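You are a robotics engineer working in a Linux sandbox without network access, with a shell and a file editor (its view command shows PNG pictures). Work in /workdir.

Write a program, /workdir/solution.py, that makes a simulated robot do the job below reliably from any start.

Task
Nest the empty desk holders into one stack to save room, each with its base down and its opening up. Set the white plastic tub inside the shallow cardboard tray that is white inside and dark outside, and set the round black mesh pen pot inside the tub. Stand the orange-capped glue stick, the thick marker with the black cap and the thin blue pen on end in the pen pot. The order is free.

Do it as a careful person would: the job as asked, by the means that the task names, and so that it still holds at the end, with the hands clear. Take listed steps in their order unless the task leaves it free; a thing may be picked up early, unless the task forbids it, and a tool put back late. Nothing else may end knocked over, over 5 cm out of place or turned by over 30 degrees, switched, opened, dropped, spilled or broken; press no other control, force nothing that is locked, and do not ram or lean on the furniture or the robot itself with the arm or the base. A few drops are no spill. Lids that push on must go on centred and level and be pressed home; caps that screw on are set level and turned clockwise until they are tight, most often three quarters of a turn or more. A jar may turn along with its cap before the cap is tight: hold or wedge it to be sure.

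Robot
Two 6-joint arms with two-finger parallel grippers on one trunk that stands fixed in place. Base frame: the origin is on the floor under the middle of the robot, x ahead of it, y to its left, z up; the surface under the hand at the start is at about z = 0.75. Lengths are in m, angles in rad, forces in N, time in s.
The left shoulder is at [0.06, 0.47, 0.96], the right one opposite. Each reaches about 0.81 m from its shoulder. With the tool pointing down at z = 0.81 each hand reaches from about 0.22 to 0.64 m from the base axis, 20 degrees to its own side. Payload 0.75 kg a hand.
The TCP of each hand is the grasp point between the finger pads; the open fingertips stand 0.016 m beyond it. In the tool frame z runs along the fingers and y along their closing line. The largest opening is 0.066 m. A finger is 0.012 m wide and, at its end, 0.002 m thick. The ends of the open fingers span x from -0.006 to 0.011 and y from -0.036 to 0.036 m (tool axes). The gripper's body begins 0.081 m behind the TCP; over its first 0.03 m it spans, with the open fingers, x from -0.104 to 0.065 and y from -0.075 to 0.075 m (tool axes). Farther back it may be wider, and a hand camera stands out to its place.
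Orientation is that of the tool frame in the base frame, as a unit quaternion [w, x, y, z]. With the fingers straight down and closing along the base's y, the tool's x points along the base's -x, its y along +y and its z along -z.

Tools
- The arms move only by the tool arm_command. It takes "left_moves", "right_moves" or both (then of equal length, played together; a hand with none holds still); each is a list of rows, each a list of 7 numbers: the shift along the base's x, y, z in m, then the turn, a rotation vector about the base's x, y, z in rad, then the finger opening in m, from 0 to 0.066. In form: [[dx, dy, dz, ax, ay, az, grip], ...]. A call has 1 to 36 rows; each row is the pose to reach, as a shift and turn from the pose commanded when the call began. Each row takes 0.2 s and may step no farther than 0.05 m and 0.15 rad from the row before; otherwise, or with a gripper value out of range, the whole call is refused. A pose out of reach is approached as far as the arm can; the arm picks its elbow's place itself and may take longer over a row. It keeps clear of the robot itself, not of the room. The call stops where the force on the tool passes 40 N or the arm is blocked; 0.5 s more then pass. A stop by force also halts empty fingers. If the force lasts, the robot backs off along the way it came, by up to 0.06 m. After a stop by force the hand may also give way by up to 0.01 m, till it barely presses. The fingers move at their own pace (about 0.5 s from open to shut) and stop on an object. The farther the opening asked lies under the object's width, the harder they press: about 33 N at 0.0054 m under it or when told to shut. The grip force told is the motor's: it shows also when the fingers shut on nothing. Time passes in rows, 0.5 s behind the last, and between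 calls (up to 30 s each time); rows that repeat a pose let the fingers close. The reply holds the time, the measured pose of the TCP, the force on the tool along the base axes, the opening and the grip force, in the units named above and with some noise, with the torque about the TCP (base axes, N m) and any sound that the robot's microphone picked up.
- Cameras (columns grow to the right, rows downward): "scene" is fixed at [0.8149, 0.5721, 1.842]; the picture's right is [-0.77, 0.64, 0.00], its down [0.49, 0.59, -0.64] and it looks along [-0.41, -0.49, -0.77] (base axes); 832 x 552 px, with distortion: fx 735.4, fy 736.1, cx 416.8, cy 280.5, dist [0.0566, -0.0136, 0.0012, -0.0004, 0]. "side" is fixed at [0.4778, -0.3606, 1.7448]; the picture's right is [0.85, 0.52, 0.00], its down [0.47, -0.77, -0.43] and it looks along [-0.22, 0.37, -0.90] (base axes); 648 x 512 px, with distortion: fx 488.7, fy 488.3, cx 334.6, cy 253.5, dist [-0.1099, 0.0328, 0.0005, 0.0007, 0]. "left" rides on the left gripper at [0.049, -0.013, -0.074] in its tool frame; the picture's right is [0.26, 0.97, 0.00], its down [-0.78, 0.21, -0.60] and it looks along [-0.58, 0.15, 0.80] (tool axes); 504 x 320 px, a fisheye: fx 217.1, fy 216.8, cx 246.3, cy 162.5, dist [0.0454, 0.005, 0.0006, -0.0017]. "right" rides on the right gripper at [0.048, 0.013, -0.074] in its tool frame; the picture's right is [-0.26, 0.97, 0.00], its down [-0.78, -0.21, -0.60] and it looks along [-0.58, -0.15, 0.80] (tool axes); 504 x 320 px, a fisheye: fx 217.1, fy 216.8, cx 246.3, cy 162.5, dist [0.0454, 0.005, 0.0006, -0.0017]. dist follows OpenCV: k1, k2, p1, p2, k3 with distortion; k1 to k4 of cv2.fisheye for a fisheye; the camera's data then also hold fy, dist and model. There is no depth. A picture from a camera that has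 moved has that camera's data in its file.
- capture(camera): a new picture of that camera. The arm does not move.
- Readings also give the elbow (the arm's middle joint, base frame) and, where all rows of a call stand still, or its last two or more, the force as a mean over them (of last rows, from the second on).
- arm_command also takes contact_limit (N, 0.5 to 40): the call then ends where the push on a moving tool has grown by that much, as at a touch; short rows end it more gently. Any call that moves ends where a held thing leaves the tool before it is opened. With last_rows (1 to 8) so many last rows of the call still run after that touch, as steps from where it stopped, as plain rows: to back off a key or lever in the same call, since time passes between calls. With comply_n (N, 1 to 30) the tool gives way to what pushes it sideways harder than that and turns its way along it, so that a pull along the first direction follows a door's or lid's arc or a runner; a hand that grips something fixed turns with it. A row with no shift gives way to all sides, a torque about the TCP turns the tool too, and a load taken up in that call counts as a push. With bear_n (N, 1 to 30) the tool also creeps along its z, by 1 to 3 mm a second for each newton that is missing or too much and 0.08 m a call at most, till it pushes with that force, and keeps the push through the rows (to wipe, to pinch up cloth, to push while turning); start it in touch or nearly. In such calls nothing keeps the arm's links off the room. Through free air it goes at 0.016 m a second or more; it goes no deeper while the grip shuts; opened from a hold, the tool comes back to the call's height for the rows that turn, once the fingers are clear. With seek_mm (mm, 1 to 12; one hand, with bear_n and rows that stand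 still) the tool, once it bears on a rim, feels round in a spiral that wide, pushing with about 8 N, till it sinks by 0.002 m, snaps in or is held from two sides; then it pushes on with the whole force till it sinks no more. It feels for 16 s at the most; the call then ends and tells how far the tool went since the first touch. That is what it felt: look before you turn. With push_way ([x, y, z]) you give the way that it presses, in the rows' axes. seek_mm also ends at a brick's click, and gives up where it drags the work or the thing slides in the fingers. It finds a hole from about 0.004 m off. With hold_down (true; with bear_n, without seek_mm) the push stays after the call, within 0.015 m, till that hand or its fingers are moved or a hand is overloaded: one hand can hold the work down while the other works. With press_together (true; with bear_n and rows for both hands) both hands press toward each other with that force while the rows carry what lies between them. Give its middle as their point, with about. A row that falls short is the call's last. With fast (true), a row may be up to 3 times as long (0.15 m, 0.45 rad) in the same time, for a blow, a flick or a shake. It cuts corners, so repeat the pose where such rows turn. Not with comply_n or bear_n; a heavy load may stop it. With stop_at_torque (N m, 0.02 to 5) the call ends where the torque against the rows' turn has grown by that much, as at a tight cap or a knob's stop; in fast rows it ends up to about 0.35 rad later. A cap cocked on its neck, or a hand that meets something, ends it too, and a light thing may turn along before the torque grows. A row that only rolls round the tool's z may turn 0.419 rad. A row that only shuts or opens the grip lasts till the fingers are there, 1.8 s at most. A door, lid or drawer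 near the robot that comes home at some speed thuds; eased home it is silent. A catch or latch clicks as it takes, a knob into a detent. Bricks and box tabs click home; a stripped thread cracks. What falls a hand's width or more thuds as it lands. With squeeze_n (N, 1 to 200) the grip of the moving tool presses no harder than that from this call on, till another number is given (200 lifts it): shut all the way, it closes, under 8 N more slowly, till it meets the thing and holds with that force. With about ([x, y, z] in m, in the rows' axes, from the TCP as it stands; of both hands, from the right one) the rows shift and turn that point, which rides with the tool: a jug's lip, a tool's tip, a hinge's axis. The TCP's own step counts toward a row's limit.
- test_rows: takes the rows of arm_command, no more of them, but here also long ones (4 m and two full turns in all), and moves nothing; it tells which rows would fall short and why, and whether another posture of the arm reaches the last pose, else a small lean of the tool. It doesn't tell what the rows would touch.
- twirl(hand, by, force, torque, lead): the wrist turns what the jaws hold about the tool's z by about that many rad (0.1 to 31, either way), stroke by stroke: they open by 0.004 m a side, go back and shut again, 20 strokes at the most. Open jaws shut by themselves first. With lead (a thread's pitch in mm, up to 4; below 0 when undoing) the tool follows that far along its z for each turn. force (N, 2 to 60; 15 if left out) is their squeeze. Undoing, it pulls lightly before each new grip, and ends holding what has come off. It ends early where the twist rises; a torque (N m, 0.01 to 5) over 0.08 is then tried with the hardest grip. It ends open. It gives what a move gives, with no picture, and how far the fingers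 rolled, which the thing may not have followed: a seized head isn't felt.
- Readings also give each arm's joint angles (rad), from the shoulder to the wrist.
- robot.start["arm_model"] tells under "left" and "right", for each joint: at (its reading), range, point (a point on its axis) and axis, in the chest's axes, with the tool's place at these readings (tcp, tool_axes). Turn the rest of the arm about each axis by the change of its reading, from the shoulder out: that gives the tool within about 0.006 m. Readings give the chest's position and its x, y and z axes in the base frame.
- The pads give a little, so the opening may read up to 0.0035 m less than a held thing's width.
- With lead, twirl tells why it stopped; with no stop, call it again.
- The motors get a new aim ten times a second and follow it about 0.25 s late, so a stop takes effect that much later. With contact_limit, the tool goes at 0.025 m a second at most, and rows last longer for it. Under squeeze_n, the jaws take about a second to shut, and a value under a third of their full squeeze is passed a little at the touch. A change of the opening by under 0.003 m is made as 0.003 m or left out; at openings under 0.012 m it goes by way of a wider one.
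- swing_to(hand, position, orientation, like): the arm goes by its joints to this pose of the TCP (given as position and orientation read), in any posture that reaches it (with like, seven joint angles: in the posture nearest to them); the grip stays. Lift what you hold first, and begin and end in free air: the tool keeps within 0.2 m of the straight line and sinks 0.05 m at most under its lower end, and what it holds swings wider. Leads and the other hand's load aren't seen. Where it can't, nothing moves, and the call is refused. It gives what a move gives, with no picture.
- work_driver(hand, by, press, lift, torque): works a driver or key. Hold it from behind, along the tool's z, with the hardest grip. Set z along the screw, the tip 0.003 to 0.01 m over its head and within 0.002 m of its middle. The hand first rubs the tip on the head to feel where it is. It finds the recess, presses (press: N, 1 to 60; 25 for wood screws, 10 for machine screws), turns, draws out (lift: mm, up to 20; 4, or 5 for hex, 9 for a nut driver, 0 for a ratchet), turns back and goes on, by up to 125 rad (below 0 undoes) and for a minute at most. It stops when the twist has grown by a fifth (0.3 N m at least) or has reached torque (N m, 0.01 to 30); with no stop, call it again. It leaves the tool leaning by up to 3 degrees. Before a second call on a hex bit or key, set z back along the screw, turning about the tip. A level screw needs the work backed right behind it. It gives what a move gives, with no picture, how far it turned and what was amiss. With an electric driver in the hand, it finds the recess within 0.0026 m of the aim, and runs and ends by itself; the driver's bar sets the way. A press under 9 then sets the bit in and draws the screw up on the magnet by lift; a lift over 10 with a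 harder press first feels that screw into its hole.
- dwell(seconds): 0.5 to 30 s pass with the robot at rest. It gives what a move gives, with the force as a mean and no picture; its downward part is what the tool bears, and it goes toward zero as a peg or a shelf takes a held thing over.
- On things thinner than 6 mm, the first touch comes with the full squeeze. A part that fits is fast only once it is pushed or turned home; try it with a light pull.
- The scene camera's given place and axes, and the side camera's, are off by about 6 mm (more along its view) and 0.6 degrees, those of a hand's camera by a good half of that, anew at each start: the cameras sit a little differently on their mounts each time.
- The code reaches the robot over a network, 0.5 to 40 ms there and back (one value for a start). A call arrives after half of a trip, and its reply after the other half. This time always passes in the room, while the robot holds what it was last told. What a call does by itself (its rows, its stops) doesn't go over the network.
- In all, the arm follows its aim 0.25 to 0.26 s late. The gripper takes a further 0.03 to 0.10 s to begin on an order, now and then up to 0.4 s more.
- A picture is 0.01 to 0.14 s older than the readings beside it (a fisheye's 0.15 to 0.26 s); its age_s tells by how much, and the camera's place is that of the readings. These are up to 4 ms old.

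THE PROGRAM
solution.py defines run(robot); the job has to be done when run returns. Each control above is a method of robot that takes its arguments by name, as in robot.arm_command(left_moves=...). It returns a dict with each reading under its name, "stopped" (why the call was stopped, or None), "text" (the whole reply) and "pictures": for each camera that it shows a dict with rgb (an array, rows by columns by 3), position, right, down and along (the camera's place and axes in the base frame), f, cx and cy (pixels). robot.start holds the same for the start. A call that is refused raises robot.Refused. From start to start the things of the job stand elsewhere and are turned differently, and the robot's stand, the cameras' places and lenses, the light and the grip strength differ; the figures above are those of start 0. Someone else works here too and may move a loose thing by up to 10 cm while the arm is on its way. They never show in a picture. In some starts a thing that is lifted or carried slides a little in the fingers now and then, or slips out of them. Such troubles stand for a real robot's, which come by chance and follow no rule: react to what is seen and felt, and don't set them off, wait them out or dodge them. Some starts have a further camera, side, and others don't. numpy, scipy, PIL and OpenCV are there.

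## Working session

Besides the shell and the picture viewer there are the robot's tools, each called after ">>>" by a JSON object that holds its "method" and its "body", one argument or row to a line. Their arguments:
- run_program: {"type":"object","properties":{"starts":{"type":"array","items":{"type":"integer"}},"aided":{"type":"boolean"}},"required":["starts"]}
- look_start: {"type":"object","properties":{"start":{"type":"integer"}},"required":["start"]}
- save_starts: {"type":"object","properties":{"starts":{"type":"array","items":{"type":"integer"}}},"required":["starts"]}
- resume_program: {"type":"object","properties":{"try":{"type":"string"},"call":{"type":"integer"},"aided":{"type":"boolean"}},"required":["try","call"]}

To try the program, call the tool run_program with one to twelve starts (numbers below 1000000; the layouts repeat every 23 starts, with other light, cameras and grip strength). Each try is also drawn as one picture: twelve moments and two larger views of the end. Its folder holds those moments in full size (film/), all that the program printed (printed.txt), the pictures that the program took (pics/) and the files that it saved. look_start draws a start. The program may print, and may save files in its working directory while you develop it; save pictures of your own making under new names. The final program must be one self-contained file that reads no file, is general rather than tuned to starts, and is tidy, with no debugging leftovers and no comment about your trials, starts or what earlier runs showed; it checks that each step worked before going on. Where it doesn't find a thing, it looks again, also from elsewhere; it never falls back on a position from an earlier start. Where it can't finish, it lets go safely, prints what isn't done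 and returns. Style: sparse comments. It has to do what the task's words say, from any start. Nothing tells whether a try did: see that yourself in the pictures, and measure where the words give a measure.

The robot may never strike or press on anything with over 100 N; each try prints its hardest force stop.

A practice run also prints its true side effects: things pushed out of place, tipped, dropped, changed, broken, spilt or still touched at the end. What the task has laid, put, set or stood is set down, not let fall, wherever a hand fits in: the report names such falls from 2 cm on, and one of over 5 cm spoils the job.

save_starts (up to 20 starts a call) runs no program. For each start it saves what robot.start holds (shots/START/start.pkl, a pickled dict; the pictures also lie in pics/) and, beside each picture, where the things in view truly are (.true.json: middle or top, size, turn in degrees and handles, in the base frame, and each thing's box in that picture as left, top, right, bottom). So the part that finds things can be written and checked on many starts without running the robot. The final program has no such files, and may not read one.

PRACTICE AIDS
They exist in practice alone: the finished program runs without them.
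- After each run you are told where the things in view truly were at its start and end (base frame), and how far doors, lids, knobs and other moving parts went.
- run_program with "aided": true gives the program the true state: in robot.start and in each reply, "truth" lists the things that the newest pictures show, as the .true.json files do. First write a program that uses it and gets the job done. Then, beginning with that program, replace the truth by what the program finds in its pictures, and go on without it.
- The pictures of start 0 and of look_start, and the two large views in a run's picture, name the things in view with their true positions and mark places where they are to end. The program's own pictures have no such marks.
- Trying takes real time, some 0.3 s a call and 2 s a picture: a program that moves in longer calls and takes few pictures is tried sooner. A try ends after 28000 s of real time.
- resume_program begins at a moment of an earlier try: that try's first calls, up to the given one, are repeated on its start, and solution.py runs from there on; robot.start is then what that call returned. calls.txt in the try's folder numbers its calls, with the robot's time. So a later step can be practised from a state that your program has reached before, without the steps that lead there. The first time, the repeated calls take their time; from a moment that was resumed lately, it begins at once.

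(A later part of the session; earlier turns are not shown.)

```bash
cd /workdir; mkdir -p dev view; cat > dev/sum.py <<'E'
import json,pickle,glob,sys,os
import numpy as np
def truth(s):
    T={}
    for f in glob.glob(f'/workdir/shots/{s}/pics/*.true.json'):
        for t in json.load(open(f))['things']:
            k=t['name']+('_top' if 'top' in t else '')
            T.setdefault(k,t)
    return T
if __name__=='__main__':
  for s in range(40):
    T=truth(s); d=pickle.load(open(f'shots/{s}/start.pkl','rb'))
    print(s,{c:p['rgb'].shape[:2] for c,p in d['pictures'].items()}, d['pictures']['scene']['position'], d['pictures'].get('side',{}).get('position'), d['chest position'])
    for k in ['cardboard tray','white tub','pen pot','glue stick','marker pen','pen']:
        t=T.get(k)
        if t: print('    ',k,t['centre'],t['size'],t['yaw'],t['tilt'],t['foot_top_z'])
        else: print('    ',k,'MISSING')
    print('     others',[k for k in T if k not in ['cardboard tray','white tub','pen pot','glue stick','marker pen','pen'] and '_top' not in k])
E
python3 dev/sum.py | head -210
```

```text
0 {'scene': (552, 832), 'right': (320, 504), 'left': (320, 504), 'side': (512, 648)} [0.8149 0.5721 1.842 ] [ 0.4778 -0.3606  1.7448] [-0.0, -0.0001, 0.9601]
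     cardboard tray [0.413, -0.089, 0.773] [0.262, 0.419, 0.046] -95.0 0 [0.75, 0.796]
     white tub [0.324, -0.37, 0.8] [0.27, 0.17, 0.1] -12.0 0 [0.75, 0.85]
     pen pot [0.291, 0.262, 0.799] [0.08, 0.08, 0.098] -107.0 0 [0.75, 0.848]
     glue stick [0.397, 0.234, 0.798] [0.025, 0.024, 0.097] 26.0 0 [0.75, 0.847]
     marker pen [0.56, 0.099, 0.759] [0.135, 0.02, 0.018] -18.0 0 [0.75, 0.768]
     pen [0.383, 0.131, 0.755] [0.142, 0.012, 0.01] -55.0 0 [0.75, 0.76]
     others ['rubber stamp', 'slip pad', 'loose job slip', 'ink pad', 'ink pad lid', 'loose order slip', 'punch lever']
1 {'scene': (552, 832), 'right': (320, 504), 'left': (320, 504), 'side': (512, 648)} [ 0.7194 -0.5592  1.5722] [ 0.0994 -0.2055  1.7815] [-0.0001, -0.0002, 0.9599]
     cardboard tray [0.409, -0.124, 0.773] [0.262, 0.419, 0.046] -97.0 0 [0.75, 0.796]
     white tub [0.312, -0.397, 0.8] [0.27, 0.17, 0.1] -2.0 0 [0.75, 0.85]
     pen pot [0.285, 0.212, 0.799] [0.08, 0.08, 0.098] -111.0 0 [0.75, 0.848]
     glue stick [0.502, 0.137, 0.798] [0.025, 0.024, 0.097] 147.0 0 [0.75, 0.847]
     marker pen [0.566, 0.05, 0.759] [0.135, 0.02, 0.018] 0.0 0 [0.75, 0.768]
     pen [0.445, 0.201, 0.755] [0.142, 0.012, 0.01] 172.0 0 [0.75, 0.76]
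     others ['rubber stamp', 'loose job slip', 'slip pad', 'ink pad', 'ink pad lid', 'loose order slip']
2 {'scene': (552, 832), 'right': (320, 504), 'left': (320, 504), 'side': (512, 648)} [ 0.7536 -0.3237  1.5752] [ 0.1849 -0.0493  1.7479] [0.0002, -0.0001, 0.9599]
     cardboard tray [0.461, 0.055, 0.773] [0.262, 0.419, 0.046] -83.0 0 [0.75, 0.796]
     white tub [0.406, -0.205, 0.8] [0.27, 0.17, 0.1] 9.0 0 [0.75, 0.85]
     pen pot [0.272, 0.239, 0.799] [0.08, 0.08, 0.098] -36.0 0 [0.75, 0.848]
     glue stick [0.496, 0.313, 0.798] [0.025, 0.024, 0.097] 89.0 0 [0.75, 0.847]
     marker pen [0.534, 0.25, 0.759] [0.135, 0.02, 0.018] -154.0 0 [0.75, 0.768]
     pen [0.403, 0.365, 0.755] [0.142, 0.012, 0.01] 27.0 0 [0.75, 0.76]
     others ['rubber stamp', 'slip pad', 'loose job slip', 'ink pad', 'ink pad lid', 'loose order slip']
3 {'scene': (552, 832), 'right': (320, 504), 'left': (320, 504), 'side': (512, 648)} [ 0.7178 -0.4002  1.5841] [0.1869 0.0538 1.7711] [0.0001, -0.0001, 0.96]
     cardboard tray [0.451, 0.002, 0.773] [0.262, 0.419, 0.046] -90.0 0 [0.75, 0.796]
     white tub [0.357, -0.268, 0.8] [0.27, 0.17, 0.1] 176.0 0 [0.75, 0.85]
     pen pot [0.272, 0.334, 0.799] [0.08, 0.08, 0.098] -174.0 0 [0.75, 0.848]
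     glue stick [0.559, 0.173, 0.798] [0.025, 0.024, 0.097] 4.0 0 [0.75, 0.847]
     marker pen [0.524, 0.274, 0.759] [0.135, 0.02, 0.018] 76.0 0 [0.75, 0.768]
     pen [0.404, 0.325, 0.755] [0.142, 0.012, 0.01] -140.0 0 [0.75, 0.76]
     others ['rubber stamp', 'loose job slip', 'ink pad', 'ink pad lid', 'slip pad', 'loose order slip']
4 {'scene': (552, 832), 'right': (320, 504), 'left': (320, 504), 'side': (512, 648)} [0.7375 0.6069 1.4565] [ 0.3766 -0.1986  1.7749] [0.0001, -0.0, 0.96]
     cardboard tray [0.431, -0.003, 0.773] [0.262, 0.419, 0.046] -93.0 0 [0.75, 0.796]
     white tub [0.501, -0.282, 0.8] [0.27, 0.17, 0.1] -176.0 0 [0.75, 0.85]
     pen pot [0.251, 0.3, 0.799] [0.08, 0.08, 0.098] -60.0 0 [0.75, 0.848]
     glue stick [0.392, 0.233, 0.798] [0.025, 0.024, 0.097] -90.0 0 [0.75, 0.847]
     marker pen [0.586, 0.169, 0.759] [0.135, 0.02, 0.018] 163.0 0 [0.75, 0.768]
     pen [0.422, 0.359, 0.755] [0.142, 0.012, 0.01] 78.0 0 [0.75, 0.76]
     others ['rubber stamp', 'loose job slip', 'slip pad', 'ink pad', 'ink pad lid', 'loose order slip']
5 {'scene': (552, 832), 'right': (320, 504), 'left': (320, 504), 'side': (512, 648)} [ 0.879  -0.2689  1.5363] [ 0.2916 -0.289   1.7249] [-0.0001, 0.0, 0.9601]
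     cardboard tray [0.487, -0.001, 0.773] [0.262, 0.419, 0.046] -84.0 0 [0.75, 0.796]
     white tub [0.486, -0.205, 0.8] [0.27, 0.17, 0.1] -174.0 0 [0.75, 0.85]
     pen pot [0.223, 0.237, 0.799] [0.08, 0.08, 0.098] -62.0 0 [0.75, 0.848]
     glue stick [0.339, 0.153, 0.798] [0.025, 0.024, 0.097] -70.0 0 [0.75, 0.847]
     marker pen [0.609, 0.216, 0.759] [0.135, 0.02, 0.018] -170.0 0 [0.75, 0.768]
     pen [0.353, 0.279, 0.755] [0.142, 0.012, 0.01] 116.0 0 [0.75, 0.76]
     others ['rubber stamp', 'slip pad', 'ink pad', 'ink pad lid', 'loose job slip', 'loose order slip', 'paper scrap']
6 {'scene': (552, 832), 'right': (320, 504), 'left': (320, 504), 'side': (512, 648)} [ 0.665  -0.6689  1.7835] [0.192  0.0117 1.7253] [0.0, -0.0002, 0.96]
     cardboard tray [0.472, 0.035, 0.773] [0.262, 0.419, 0.046] -87.0 0 [0.75, 0.796]
     white tub [0.462, -0.169, 0.8] [0.27, 0.17, 0.1] -177.0 0 [0.75, 0.85]
     pen pot [0.281, 0.237, 0.799] [0.08, 0.08, 0.098] -124.0 0 [0.75, 0.848]
     glue stick [0.515, 0.273, 0.798] [0.025, 0.024, 0.097] 84.0 0 [0.75, 0.847]
     marker pen [0.53, 0.214, 0.759] [0.135, 0.02, 0.018] 21.0 0 [0.75, 0.768]
     pen [0.392, 0.377, 0.755] [0.142, 0.012, 0.01] -5.0 0 [0.75, 0.76]
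     others ['rubber stamp', 'loose job slip', 'slip pad', 'ink pad', 'ink pad lid', 'loose order slip']
7 {'scene': (552, 832), 'right': (320, 504), 'left': (320, 504), 'side': (512, 648)} [0.6165 0.5548 1.4865] [ 0.4386 -0.0749  1.737 ] [-0.0001, -0.0, 0.9599]
     cardboard tray [0.418, -0.028, 0.773] [0.262, 0.419, 0.046] -91.0 0 [0.75, 0.796]
     white tub [0.392, -0.231, 0.8] [0.27, 0.17, 0.1] 179.0 0 [0.75, 0.85]
     pen pot [0.356, 0.249, 0.799] [0.08, 0.08, 0.098] -8.0 0 [0.75, 0.848]
     glue stick [0.485, 0.279, 0.798] [0.025, 0.024, 0.097] -54.0 0 [0.75, 0.847]
     marker pen [0.574, 0.131, 0.759] [0.135, 0.02, 0.018] -7.0 0 [0.75, 0.768]
     pen [0.432, 0.259, 0.755] [0.142, 0.012, 0.01] -91.0 0 [0.75, 0.76]
     others ['rubber stamp', 'loose job slip', 'slip pad', 'ink pad', 'ink pad lid', 'loose order slip']
8 {'scene': (552, 832), 'right': (320, 504), 'left': (320, 504), 'side': (512, 648)} [ 0.4946 -0.4721  1.5683] [0.0255 0.0976 1.6996] [0.0001, -0.0001, 0.9601]
     cardboard tray [0.417, -0.029, 0.773] [0.262, 0.419, 0.046] -92.0 0 [0.75, 0.796]
     white tub [0.388, -0.231, 0.8] [0.27, 0.17, 0.1] 178.0 0 [0.75, 0.85]
     pen pot [0.305, 0.272, 0.799] [0.08, 0.08, 0.098] -58.0 0 [0.75, 0.848]
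     glue stick [0.52, 0.259, 0.798] [0.025, 0.024, 0.097] 81.0 0 [0.75, 0.847]
     marker pen [0.52, 0.146, 0.759] [0.135, 0.02, 0.018] 19.0 0 [0.75, 0.768]
     pen [0.424, 0.321, 0.755] [0.142, 0.012, 0.01] 94.0 0 [0.75, 0.76]
     others ['rubber stamp', 'ink pad', 'loose job slip', 'ink pad lid', 'slip pad', 'loose order slip', 'paper scrap']
9 {'scene': (552, 832), 'right': (320, 504), 'left': (320, 504), 'side': (512, 648)} [0.673  0.5079 1.541 ] [ 0.4509 -0.0628  1.7502] [0.0, -0.0001, 0.9599]
     cardboard tray [0.448, 0.005, 0.773] [0.262, 0.419, 0.046] -92.0 0 [0.75, 0.796]
     white tub [0.42, -0.197, 0.8] [0.27, 0.17, 0.1] 178.0 0 [0.75, 0.85]
     pen pot [0.243, 0.333, 0.799] [0.08, 0.08, 0.098] 82.0 0 [0.75, 0.848]
     glue stick [0.361, 0.303, 0.798] [0.025, 0.024, 0.097] -109.0 0 [0.75, 0.847]
     marker pen [0.593, 0.188, 0.759] [0.135, 0.02, 0.018] -22.0 0 [0.75, 0.768]
     pen [0.441, 0.276, 0.755] [0.142, 0.012, 0.01] 104.0 0 [0.75, 0.76]
     others ['rubber stamp', 'loose job slip', 'ink pad', 'ink pad lid', 'slip pad', 'loose order slip']
10 {'scene': (552, 832), 'right': (320, 504), 'left': (320, 504), 'side': (512, 648)} [-0.1245  0.3659  1.5673] [ 0.209  -0.0935  1.7888] [0.0, -0.0, 0.96]
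     cardboard tray [0.43, 0.004, 0.773] [0.262, 0.419, 0.046] 89.0 0 [0.75, 0.796]
     white tub [0.409, -0.273, 0.8] [0.27, 0.17, 0.1] 172.0 0 [0.75, 0.85]
     pen pot [0.311, 0.297, 0.799] [0.08, 0.08, 0.098] -100.0 0 [0.75, 0.848]
     glue stick [0.388, 0.257, 0.798] [0.025, 0.024, 0.097] 73.0 0 [0.75, 0.847]
     marker pen [0.479, 0.18, 0.759] [0.135, 0.02, 0.018] 177.0 0 [0.75, 0.768]
     pen [0.51, 0.271, 0.755] [0.142, 0.012, 0.01] -63.0 0 [0.75, 0.76]
     others ['rubber stamp', 'loose job slip', 'slip pad', 'ink pad', 'ink pad lid', 'loose order slip']
11 {'scene': (552, 832), 'right': (320, 504), 'left': (320, 504), 'side': (512, 648)} [0.4105 0.6787 1.5401] [ 0.4178 -0.3215  1.7757] [0.0, -0.0002, 0.96]
     cardboard tray MISSING
     white tub [0.427, -0.348, 0.8] [0.27, 0.17, 0.1] -178.0 0 [0.75, 0.85]
     pen pot [0.214, 0.208, 0.799] [0.08, 0.08, 0.098] -90.0 0 [0.75, 0.848]
     glue stick [0.311, 0.157, 0.798] [0.025, 0.024, 0.097] -113.0 0 [0.75, 0.847]
     marker pen [0.541, 0.104, 0.759] [0.135, 0.02, 0.018] -6.0 0 [0.75, 0.768]
     pen [0.336, 0.279, 0.755] [0.142, 0.012, 0.01] -142.0 0 [0.75, 0.76]
     others ['loose job slip', 'paper scrap', 'ink pad', 'rubber stamp', 'ink pad lid']
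12 {'scene': (552, 832), 'right': (320, 504), 'left': (320, 504), 'side': (512, 648)} [0.2654 0.7272 1.3428] [0.5153 0.1722 1.7325] [0.0001, 0.0001, 0.96]
     cardboard tray [0.428, -0.091, 0.773] [0.262, 0.419, 0.046] -92.0 0 [0.75, 0.796]
     white tub [0.397, -0.293, 0.8] [0.27, 0.17, 0.1] 178.0 0 [0.75, 0.85]
     pen pot [0.325, 0.151, 0.799] [0.08, 0.08, 0.098] 59.0 0 [0.75, 0.848]
     glue stick [0.459, 0.078, 0.798] [0.025, 0.024, 0.097] -10.0 0 [0.75, 0.847]
     marker pen [0.565, 0.076, 0.759] [0.135, 0.02, 0.018] -5.0 0 [0.75, 0.768]
     pen [0.354, 0.304, 0.755] [0.142, 0.012, 0.01] -123.0 0 [0.75, 0.76]
     others ['rubber stamp', 'slip pad', 'ink pad', 'loose job slip', 'paper scrap', 'ink pad lid']
13 {'scene': (552, 832), 'right': (320, 504), 'left': (320, 504), 'side': (512, 648)} [-0.3597  0.3293  1.3652] [ 0.6335 -0.0872  1.7085] [-0.0, -0.0, 0.96]
     cardboard tray [0.412, 0.044, 0.773] [0.262, 0.419, 0.046] -83.0 0 [0.75, 0.796]
     white tub [0.472, -0.224, 0.8] [0.27, 0.17, 0.1] -163.0 0 [0.75, 0.85]
     pen pot [0.222, 0.354, 0.799] [0.08, 0.08, 0.098] -135.0 0 [0.75, 0.848]
     glue stick [0.253, 0.188, 0.798] [0.025, 0.024, 0.097] -126.0 0 [0.75, 0.847]
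     marker pen [0.453, 0.261, 0.759] [0.135, 0.02, 0.018] 118.0 0 [0.75, 0.768]
     pen [0.401, 0.367, 0.755] [0.142, 0.012, 0.01] -178.0 0 [0.75, 0.76]
     others ['rubber stamp', 'ink pad', 'slip pad', 'ink pad lid', 'loose job slip', 'loose order slip', 'paper scrap']
14 {'scene': (552, 832), 'right': (320, 504), 'left': (320, 504), 'side': (512, 648)} [-0.0492  0.3114  1.5975] [ 0.2016 -0.23    1.7322] [-0.0, 0.0001, 0.9602]
     cardboard tray [0.445, -0.056, 0.773] [0.262, 0.419, 0.046] -90.0 0 [0.75, 0.796]
     white tub [0.425, -0.259, 0.8] [0.27, 0.17, 0.1] -180.0 0 [0.75, 0.85]
     pen pot [0.239, 0.192, 0.799] [0.08, 0.08, 0.098] -114.0 0 [0.75, 0.848]
     glue stick [0.409, 0.143, 0.798] [0.025, 0.024, 0.097] -137.0 0 [0.75, 0.847]
     marker pen [0.547, 0.144, 0.759] [0.135, 0.02, 0.018] 7.0 0 [0.75, 0.768]
     pen [0.435, 0.229, 0.755] [0.142, 0.012, 0.01] -141.0 0 [0.75, 0.76]
     others ['rubber stamp', 'slip pad', 'ink pad', 'loose job slip', 'ink pad lid', 'loose order slip']
15 {'scene': (552, 832), 'right': (320, 504), 'left': (320, 504), 'side': (512, 648)} [ 0.7779 -0.4243  1.5651] [ 0.2572 -0.1324  1.7812] [0.0001, -0.0001, 0.96]
     cardboard tray [0.496, -0.004, 0.773] [0.262, 0.419, 0.046] -92.0 0 [0.75, 0.796]
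     white tub [0.489, -0.259, 0.8] [0.27, 0.17, 0.1] -12.0 0 [0.75, 0.85]
     pen pot [0.255, 0.238, 0.799] [0.08, 0.08, 0.098] -158.0 0 [0.75, 0.848]
     glue stick [0.427, 0.307, 0.798] [0.025, 0.024, 0.097] 91.0 0 [0.75, 0.847]
     marker pen [0.633, 0.164, 0.759] [0.135, 0.02, 0.018] 174.0 0 [0.75, 0.768]
     pen [0.518, 0.252, 0.755] [0.142, 0.012, 0.01] 140.0 0 [0.75, 0.76]
     others ['rubber stamp', 'loose job slip', 'slip pad', 'ink pad', 'ink pad lid', 'loose order slip']
16 {'scene': (552, 832), 'right': (320, 504), 'left': (320, 504), 'side': (512, 648)} [ 0.724  -0.4469  1.597 ] [ 0.384  -0.3698  2.0856] [0.0001, -0.0, 0.9599]
     cardboard tray [0.485, 0.009, 0.773] [0.262, 0.419, 0.046] -89.0 0 [0.75, 0.796]
     white tub [0.474, -0.259, 0.8] [0.27, 0.17, 0.1] 163.0 0 [0.75, 0.85]
     pen pot [0.378, 0.231, 0.799] [0.08, 0.08, 0.098] 176.0 0 [0.75, 0.848]
     glue stick [0.423, 0.323, 0.798] [0.025, 0.024, 0.097] 21.0 0 [0.75, 0.847]
     marker pen [0.533, 0.233, 0.759] [0.135, 0.02, 0.018] 100.0 0 [0.75, 0.768]
     pen [0.476, 0.345, 0.755] [0.142, 0.012, 0.01] 88.0 0 [0.75, 0.76]
     others ['rubber stamp', 'loose job slip', 'slip pad', 'ink pad', 'paper scrap']
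17 {'scene': (552, 832), 'right': (320, 504), 'left': (320, 504), 'side': (512, 648)} [ 0.5416 -0.9975  1.6006] [ 0.3659 -0.2487  1.7454] [-0.0001, 0.0, 0.9599]
     cardboard tray [0.416, -0.019, 0.773] [0.262, 0.419, 0.046] -91.0 0 [0.75, 0.796]
     white tub [0.426, -0.28, 0.8] [0.27, 0.17, 0.1] 169.0 0 [0.75, 0.85]
     pen pot [0.318, 0.217, 0.799] [0.08, 0.08, 0.098] -112.0 0 [0.75, 0.848]
     glue stick [0.451, 0.174, 0.798] [0.025, 0.024, 0.097] -158.0 0 [0.75, 0.847]
     marker pen [0.571, 0.172, 0.759] [0.135, 0.02, 0.018] -4.0 0 [0.75, 0.768]
     pen [0.329, 0.318, 0.755] [0.142, 0.012, 0.01] -23.0 0 [0.75, 0.76]
     others ['rubber stamp', 'slip pad', 'ink pad', 'loose order slip', 'ink pad lid', 'loose job slip', 'letter tray']
18 {'scene': (552, 832), 'right': (320, 504), 'left': (320, 504), 'side': (512, 648)} [0.6344 0.4977 1.507 ] [ 0.5639 -0.3824  2.0744] [0.0001, -0.0002, 0.96]
     cardboard tray [0.546, -0.075, 0.773] [0.262, 0.419, 0.046] 87.0 0 [0.75, 0.796]
     white tub [0.444, -0.325, 0.8] [0.27, 0.17, 0.1] 172.0 0 [0.75, 0.85]
     pen pot [0.283, 0.141, 0.799] [0.08, 0.08, 0.098] -17.0 0 [0.75, 0.848]
     glue stick [0.511, 0.186, 0.798] [0.025, 0.024, 0.097] -176.0 0 [0.75, 0.847]
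     marker pen [0.616, 0.112, 0.759] [0.135, 0.02, 0.018] 18.0 0 [0.75, 0.768]
     pen [0.462, 0.243, 0.755] [0.142, 0.012, 0.01] -13.0 0 [0.75, 0.76]
     others ['rubber stamp', 'loose job slip', 'slip pad', 'ink pad', 'paper scrap']
19 {'scene': (552, 832), 'right': (320, 504), 'left': (320, 504), 'side': (512, 648)} [-0.3088  0.4952  1.7591] [ 0.6748 -0.0795  1.6735] [-0.0001, 0.0, 0.9597]
     cardboard tray [0.425, -0.034, 0.773] [0.262, 0.419, 0.046] -90.0 0 [0.75, 0.796]
     white tub [0.405, -0.237, 0.8] [0.27, 0.17, 0.1] -180.0 0 [0.75, 0.85]
     pen pot [0.337, 0.176, 0.799] [0.08, 0.08, 0.098] -6.0 0 [0.75, 0.848]
     glue stick [0.423, 0.228, 0.798] [0.025, 0.024, 0.097] 121.0 0 [0.75, 0.847]
     marker pen [0.562, 0.146, 0.759] [0.135, 0.02, 0.018] 7.0 0 [0.75, 0.768]
     pen [0.328, 0.312, 0.755] [0.142, 0.012, 0.01] 142.0 0 [0.75, 0.76]
     others ['rubber stamp', 'slip pad', 'ink pad', 'loose job slip', 'ink pad lid', 'loose order slip']
20 {'scene': (552, 832), 'right': (320, 504), 'left': (320, 504), 'side': (512, 648)} [-0.1212  1.6465  2.1979] [0.3418 0.1203 1.7857] [0.0001, -0.0001, 0.9601]
     cardboard tray [0.489, -0.006, 0.773] [0.262, 0.419, 0.046] -89.0 0 [0.75, 0.796]
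     white tub [0.474, -0.262, 0.8] [0.27, 0.17, 0.1] -11.0 0 [0.75, 0.85]
     pen pot [0.244, 0.254, 0.799] [0.08, 0.08, 0.098] -140.0 0 [0.75, 0.848]
     glue stick [0.448, 0.153, 0.798] [0.025, 0.024, 0.097] -154.0 0 [0.75, 0.847]
     marker pen [0.527, 0.283, 0.759] [0.135, 0.02, 0.018] 35.0 0 [0.75, 0.768]
     pen [0.393, 0.34, 0.755] [0.142, 0.012, 0.01] 84.0 0 [0.75, 0.76]
     others ['rubber stamp', 'ink pad', 'loose job slip', 'ink pad lid', 'slip pad', 'loose order slip', 'letter tray']
21 {'scene': (552, 832), 'right': (320, 504), 'left': (320, 504), 'side': (512, 648)} [-0.1921  0.4409  1.3929] [ 0.4048 -0.2922  2.0497] [0.0001, -0.0001, 0.9601]
     cardboard tray [0.43, -0.031, 0.773] [0.262, 0.419, 0.046] -93.0 0 [0.75, 0.796]
     white tub [0.396, -0.232, 0.8] [0.27, 0.17, 0.1] 177.0 0 [0.75, 0.85]
     pen pot [0.284, 0.286, 0.799] [0.08, 0.08, 0.098] -136.0 0 [0.75, 0.848]
     glue stick [0.407, 0.287, 0.798] [0.025, 0.024, 0.097] 12.0 0 [0.75, 0.847]
     marker pen [0.548, 0.132, 0.759] [0.135, 0.02, 0.018] -12.0 0 [0.75, 0.768]
     pen [0.457, 0.224, 0.755] [0.142, 0.012, 0.01] 3.0 0 [0.75, 0.76]
     others ['rubber stamp', 'loose job slip', 'slip pad', 'ink pad', 'ink pad lid', 'loose order slip']
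22 {'scene': (552, 832), 'right': (320, 504), 'left': (320, 504), 'side': (512, 648)} [0.3281 0.5852 1.6578] [ 0.4325 -0.2592  1.8151] [-0.0, -0.0002, 0.9599]
     cardboard tray MISSING
     white tub [0.305, -0.337, 0.8] [0.27, 0.17, 0.1] -7.0 0 [0.75, 0.85]
     pen pot [0.328, 0.156, 0.799] [0.08, 0.08, 0.098] 20.0 0 [0.75, 0.848]
     glue stick [0.519, 0.254, 0.798] [0.025, 0.024, 0.097] -129.0 0 [0.75, 0.847]
     marker pen [0.547, 0.135, 0.759] [0.135, 0.02, 0.018] -180.0 0 [0.75, 0.768]
     pen [0.343, 0.311, 0.755] [0.142, 0.012, 0.01] 154.0 0 [0.75, 0.76]
     others ['loose job slip', 'paper scrap', 'ink pad', 'rubber stamp', 'ink pad lid']
23 {'scene': (552, 832), 'right': (320, 504), 'left': (320, 504), 'side': (512, 648)} [ 0.6127 -0.5589  1.6042] [ 0.1232 -0.0749  1.7852] [-0.0, -0.0001, 0.9599]
     cardboard tray [0.413, -0.089, 0.773] [0.262, 0.419, 0.046] -95.0 0 [0.75, 0.796]
     white tub [0.324, -0.37, 0.8] [0.27, 0.17, 0.1] -12.0 0 [0.75, 0.85]
     pen pot [0.291, 0.262, 0.799] [0.08, 0.08, 0.098] -107.0 0 [0.75, 0.848]
     glue stick [0.397, 0.234, 0.798] [0.025, 0.024, 0.097] 26.0 0 [0.75, 0.847]
     marker pen [0.56, 0.099, 0.759] [0.135, 0.02, 0.018] -18.0 0 [0.75, 0.768]
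     pen [0.383, 0.131, 0.755] [0.142, 0.012, 0.01] -55.0 0 [0.75, 0.76]
     others ['rubber stamp', 'ink pad', 'ink pad lid', 'slip pad', 'loose order slip', 'loose job slip', 'letter tray']
24 {'scene': (552, 832), 'right': (320, 504), 'left': (320, 504), 'side': (512, 648)} [0.8754 0.7079 1.6494] [ 0.134  -0.4404  2.1049] [-0.0, -0.0001, 0.96]
     cardboard tray [0.409, -0.124, 0.773] [0.262, 0.419, 0.046] -97.0 0 [0.75, 0.796]
     white tub [0.312, -0.397, 0.8] [0.27, 0.17, 0.1] -2.0 0 [0.75, 0.85]
     pen pot [0.285, 0.212, 0.799] [0.08, 0.08, 0.098] -111.0 0 [0.75, 0.848]
     glue stick [0.502, 0.137, 0.798] [0.025, 0.024, 0.097] 147.0 0 [0.75, 0.847]
     marker pen [0.566, 0.05, 0.759] [0.135, 0.02, 0.018] 0.0 0 [0.75, 0.768]
     pen [0.445, 0.201, 0.755] [0.142, 0.012, 0.01] 172.0 0 [0.75, 0.76]
     others ['rubber stamp', 'loose job slip', 'slip pad', 'ink pad', 'ink pad lid', 'loose order slip', 'paper scrap']
25 {'scene': (552, 832), 'right': (320, 504), 'left': (320, 504), 'side': (512, 648)} [ 0.4985 -0.5122  1.5473] [ 0.0989 -0.0445  1.7261] [-0.0, -0.0001, 0.9598]
     cardboard tray [0.461, 0.055, 0.773] [0.262, 0.419, 0.046] -83.0 0 [0.75, 0.796]
     white tub [0.406, -0.205, 0.8] [0.27, 0.17, 0.1] 9.0 0 [0.75, 0.85]
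     pen pot [0.272, 0.239, 0.799] [0.08, 0.08, 0.098] -36.0 0 [0.75, 0.848]
     glue stick [0.496, 0.313, 0.798] [0.025, 0.024, 0.097] 89.0 0 [0.75, 0.847]
     marker pen [0.534, 0.25, 0.759] [0.135, 0.02, 0.018] -154.0 0 [0.75, 0.768]
     pen [0.403, 0.365, 0.755] [0.142, 0.012, 0.01] 27.0 0 [0.75, 0.76]
     others ['rubber stamp', 'slip pad', 'ink pad', 'loose job slip', 'ink pad lid', 'loose order slip', 'punch lever']
26 {'scene': (552, 832), 'right': (320, 504), 'left': (320, 504), 'side': (512, 648)} [ 0.5332 -0.4707  1.6158] [-0.0865  0.115   2.0539] [-0.0, 0.0001, 0.9602]
     cardboard tray [0.451, 0.002, 0.773] [0.262, 0.419, 0.046] -90.0 0 [0.75, 0.796]
```

```bash
cd /workdir; cat > dev/mont.py <<'E'
import pickle,sys,cv2,numpy as np
cam=sys.argv[1]; out=sys.argv[2]; cols=int(sys.argv[3]); sc=float(sys.argv[4]); ss=[int(a) for a in sys.argv[5:]]
ims=[]
for s in ss:
    d=pickle.load(open(f'/workdir/shots/{s}/start.pkl','rb'))
    if cam not in d['pictures']: continue
    im=d['pictures'][cam]['rgb'][:,:,::-1].copy()
    im=cv2.resize(im,None,fx=sc,fy=sc,interpolation=cv2.INTER_AREA if sc<1 else cv2.INTER_CUBIC)
    cv2.putText(im,str(s),(5,22),0,0.8,(0,255,255),2); ims.append(im)
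h=max(i.shape[0] for i in ims); w=max(i.shape[1] for i in ims)
rows=(len(ims)+cols-1)//cols
M=np.zeros((rows*h,cols*w,3),np.uint8)
for k,i in enumerate(ims): M[k//cols*h:k//cols*h+i.shape[0],k%cols*w:k%cols*w+i.shape[1]]=i
cv2.imwrite(out,M)
E
python3 dev/mont.py scene view/a.png 3 0.8 0 1 2 3 4 5 6 7 8;python3 dev/mont.py scene view/b.png 3 0.8 9 10 11 12 13 14 15 16 17; python3 - <<'E'
import pickle
for s in range(40):
    d=pickle.load(open(f'/workdir/shots/{s}/start.pkl','rb'))
    print(s,[(c,p['rgb'].shape[:2],p['f']) for c,p in d['pictures'].items()],d['left_position'],d['right_position'])
E
```

```text
0 [('scene', (552, 832), 735.4), ('right', (320, 504), 217.1), ('left', (320, 504), 217.1), ('side', (512, 648), 488.7)] [0.3836, 0.1651, 0.9634] [0.3339, -0.1174, 0.992]
1 [('scene', (552, 832), 608.6), ('right', (320, 504), 217.1), ('left', (320, 504), 217.1), ('side', (512, 648), 467.0)] [0.391, 0.1469, 0.9725] [0.3238, -0.1432, 1.0291]
2 [('scene', (552, 832), 734.0), ('right', (320, 504), 217.1), ('left', (320, 504), 217.1), ('side', (512, 648), 619.1)] [0.3879, 0.2788, 1.0337] [0.287, -0.0407, 1.0552]
3 [('scene', (552, 832), 643.5), ('right', (320, 504), 217.1), ('left', (320, 504), 217.1), ('side', (512, 648), 450.3)] [0.4124, 0.3529, 1.0582] [0.2898, -0.0232, 1.0659]
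4 [('scene', (552, 832), 570.4), ('right', (320, 504), 217.1), ('left', (320, 504), 217.1), ('side', (512, 648), 437.4)] [0.352, 0.2691, 0.984] [0.283, -0.0638, 1.0295]
5 [('scene', (552, 832), 607.7), ('right', (320, 504), 217.1), ('left', (320, 504), 217.1), ('side', (512, 648), 496.5)] [0.4505, 0.3175, 1.0043] [0.3465, -0.0724, 0.975]
6 [('scene', (552, 832), 735.4), ('right', (320, 504), 217.1), ('left', (320, 504), 217.1), ('side', (512, 648), 583.6)] [0.3883, 0.2714, 0.9747] [0.2852, -0.0499, 1.0494]
7 [('scene', (552, 832), 548.5), ('right', (320, 504), 217.1), ('left', (320, 504), 217.1), ('side', (512, 648), 532.3)] [0.3513, 0.227, 1.0224] [0.3421, -0.0915, 1.0185]
8 [('scene', (552, 832), 603.8), ('right', (320, 504), 217.1), ('left', (320, 504), 217.1), ('side', (512, 648), 522.1)] [0.3964, 0.3264, 0.9863] [0.3432, -0.0845, 0.9799]
9 [('scene', (552, 832), 520.4), ('right', (320, 504), 217.1), ('left', (320, 504), 217.1), ('side', (512, 648), 466.5)] [0.3464, 0.354, 0.9747] [0.2892, -0.0063, 1.0021]
10 [('scene', (552, 832), 669.0), ('right', (320, 504), 217.1), ('left', (320, 504), 217.1), ('side', (512, 648), 456.2)] [0.3466, 0.2349, 1.0205] [0.2869, -0.0442, 1.058]
11 [('scene', (552, 832), 565.1), ('right', (320, 504), 217.1), ('left', (320, 504), 217.1), ('side', (512, 648), 439.6)] [0.1885, 0.4701, 0.914] [0.1857, -0.4703, 0.9115]
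12 [('scene', (552, 832), 652.9), ('right', (320, 504), 217.1), ('left', (320, 504), 217.1), ('side', (512, 648), 487.7)] [0.3319, 0.1242, 1.0253] [0.3188, -0.154, 1.0627]
13 [('scene', (552, 832), 735.4), ('right', (320, 504), 217.1), ('left', (320, 504), 217.1), ('side', (512, 648), 453.8)] [0.3571, 0.388, 0.9909] [0.3514, -0.0438, 1.0325]
14 [('scene', (552, 832), 637.3), ('right', (320, 504), 217.1), ('left', (320, 504), 217.1), ('side', (512, 648), 491.7)] [0.4072, 0.238, 1.0256] [0.3382, -0.1024, 1.0167]
15 [('scene', (552, 832), 618.7), ('right', (320, 504), 217.1), ('left', (320, 504), 217.1), ('side', (512, 648), 472.3)] [0.4314, 0.2825, 0.9767] [0.2868, -0.0435, 1.0559]
16 [('scene', (552, 832), 632.5), ('right', (320, 504), 217.1), ('left', (320, 504), 217.1), ('side', (512, 648), 585.4)] [0.3545, 0.2235, 1.0544] [0.3418, -0.0899, 0.9945]
17 [('scene', (552, 832), 735.4), ('right', (320, 504), 217.1), ('left', (320, 504), 217.1), ('side', (512, 648), 432.4)] [0.4361, 0.3062, 1.0046] [0.2832, -0.0586, 0.9387]
18 [('scene', (552, 832), 538.1), ('right', (320, 504), 217.1), ('left', (320, 504), 217.1), ('side', (512, 648), 626.8)] [0.3772, 0.1814, 1.0056] [0.3725, -0.1906, 1.0032]
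19 [('scene', (552, 832), 735.4), ('right', (320, 504), 217.1), ('left', (320, 504), 217.1), ('side', (512, 648), 520.4)] [0.4047, 0.2595, 1.038] [0.2808, -0.0741, 1.051]
20 [('scene', (552, 832), 735.4), ('right', (320, 504), 217.1), ('left', (320, 504), 217.1), ('side', (512, 648), 410.0)] [0.4609, 0.3444, 0.9647] [0.3489, -0.0593, 0.9695]
21 [('scene', (552, 832), 653.5), ('right', (320, 504), 217.1), ('left', (320, 504), 217.1), ('side', (512, 648), 626.8)] [0.3553, 0.221, 1.0364] [0.3509, -0.0481, 1.0118]
22 [('scene', (552, 832), 544.4), ('right', (320, 504), 217.1), ('left', (320, 504), 217.1), ('side', (512, 648), 550.7)] [0.1867, 0.4702, 0.9125] [0.1853, -0.47, 0.9115]
23 [('scene', (552, 832), 607.1), ('right', (320, 504), 217.1), ('left', (320, 504), 217.1), ('side', (512, 648), 522.8)] [0.4597, 0.2858, 0.9762] [0.3781, -0.1778, 0.9733]
24 [('scene', (552, 832), 735.4), ('right', (320, 504), 217.1), ('left', (320, 504), 217.1), ('side', (512, 648), 626.8)] [0.3303, 0.1282, 1.0102] [0.3733, -0.1878, 0.9857]
25 [('scene', (552, 832), 598.7), ('right', (320, 504), 217.1), ('left', (320, 504), 217.1), ('side', (512, 648), 595.8)] [0.4251, 0.3163, 1.0387] [0.2859, -0.0491, 1.0484]
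26 [('scene', (552, 832), 591.5), ('right', (320, 504), 217.1), ('left', (320, 504), 217.1), ('side', (512, 648), 626.8)] [0.4462, 0.3168, 1.0294] [0.3449, -0.0808, 0.9887]
27 [('scene', (552, 832), 503.9), ('right', (320, 504), 217.1), ('left', (320, 504), 217.1), ('side', (512, 648), 437.7)] [0.4685, 0.3662, 0.9631] [0.2805, -0.0743, 1.0621]
28 [('scene', (552, 832), 735.4), ('right', (320, 504), 217.1), ('left', (320, 504), 217.1), ('side', (512, 648), 541.2)] [0.3429, 0.2401, 1.0439] [0.371, -0.6528, 0.9258]
29 [('scene', (552, 832), 607.3), ('right', (320, 504), 217.1), ('left', (320, 504), 217.1), ('side', (512, 648), 626.8)] [0.3374, 0.2472, 1.0213] [0.2863, -0.0442, 1.0464]
30 [('scene', (552, 832), 687.4), ('right', (320, 504), 217.1), ('left', (320, 504), 217.1), ('side', (512, 648), 626.8)] [0.3925, 0.2599, 0.9847] [0.3421, -0.0891, 0.999]
31 [('scene', (552, 832), 689.2), ('right', (320, 504), 217.1), ('left', (320, 504), 217.1), ('side', (512, 648), 570.9)] [0.4155, 0.3626, 1.0271] [0.3516, -0.0357, 0.9688]
32 [('scene', (552, 832), 735.4), ('right', (320, 504), 217.1), ('left', (320, 504), 217.1), ('side', (512, 648), 470.8)] [0.3757, 0.3183, 1.0062] [0.29, -0.0075, 1.0614]
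33 [('scene', (552, 832), 604.3), ('right', (320, 504), 217.1), ('left', (320, 504), 217.1), ('side', (512, 648), 442.6)] [0.4035, 0.2978, 1.0187] [0.3477, -0.0666, 0.9595]
34 [('scene', (552, 832), 735.4), ('right', (320, 504), 217.1), ('left', (320, 504), 217.1), ('side', (512, 648), 379.0)] [0.1888, 0.4702, 0.914] [0.1858, -0.4702, 0.9116]
35 [('scene', (552, 832), 625.3), ('right', (320, 504), 217.1), ('left', (320, 504), 217.1), ('side', (512, 648), 626.8)] [0.3875, 0.1573, 0.9747] [0.3341, -0.1164, 1.0278]
36 [('scene', (552, 832), 732.9), ('right', (320, 504), 217.1), ('left', (320, 504), 217.1), ('side', (512, 648), 391.8)] [0.3616, 0.4055, 0.9763] [0.2899, -0.0165, 1.0644]
37 [('scene', (552, 832), 558.5), ('right', (320, 504), 217.1), ('left', (320, 504), 217.1), ('side', (512, 648), 482.0)] [0.4432, 0.3047, 0.9699] [0.3396, -0.0976, 0.9881]
38 [('scene', (552, 832), 735.4), ('right', (320, 504), 217.1), ('left', (320, 504), 217.1), ('side', (512, 648), 554.1)] [0.354, 0.2233, 1.0517] [0.453, -0.7179, 0.9332]
39 [('scene', (552, 832), 637.8), ('right', (320, 504), 217.1), ('left', (320, 504), 217.1), ('side', (512, 648), 583.0)] [0.4295, 0.2897, 0.9925] [0.3492, -0.0538, 0.974]
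```

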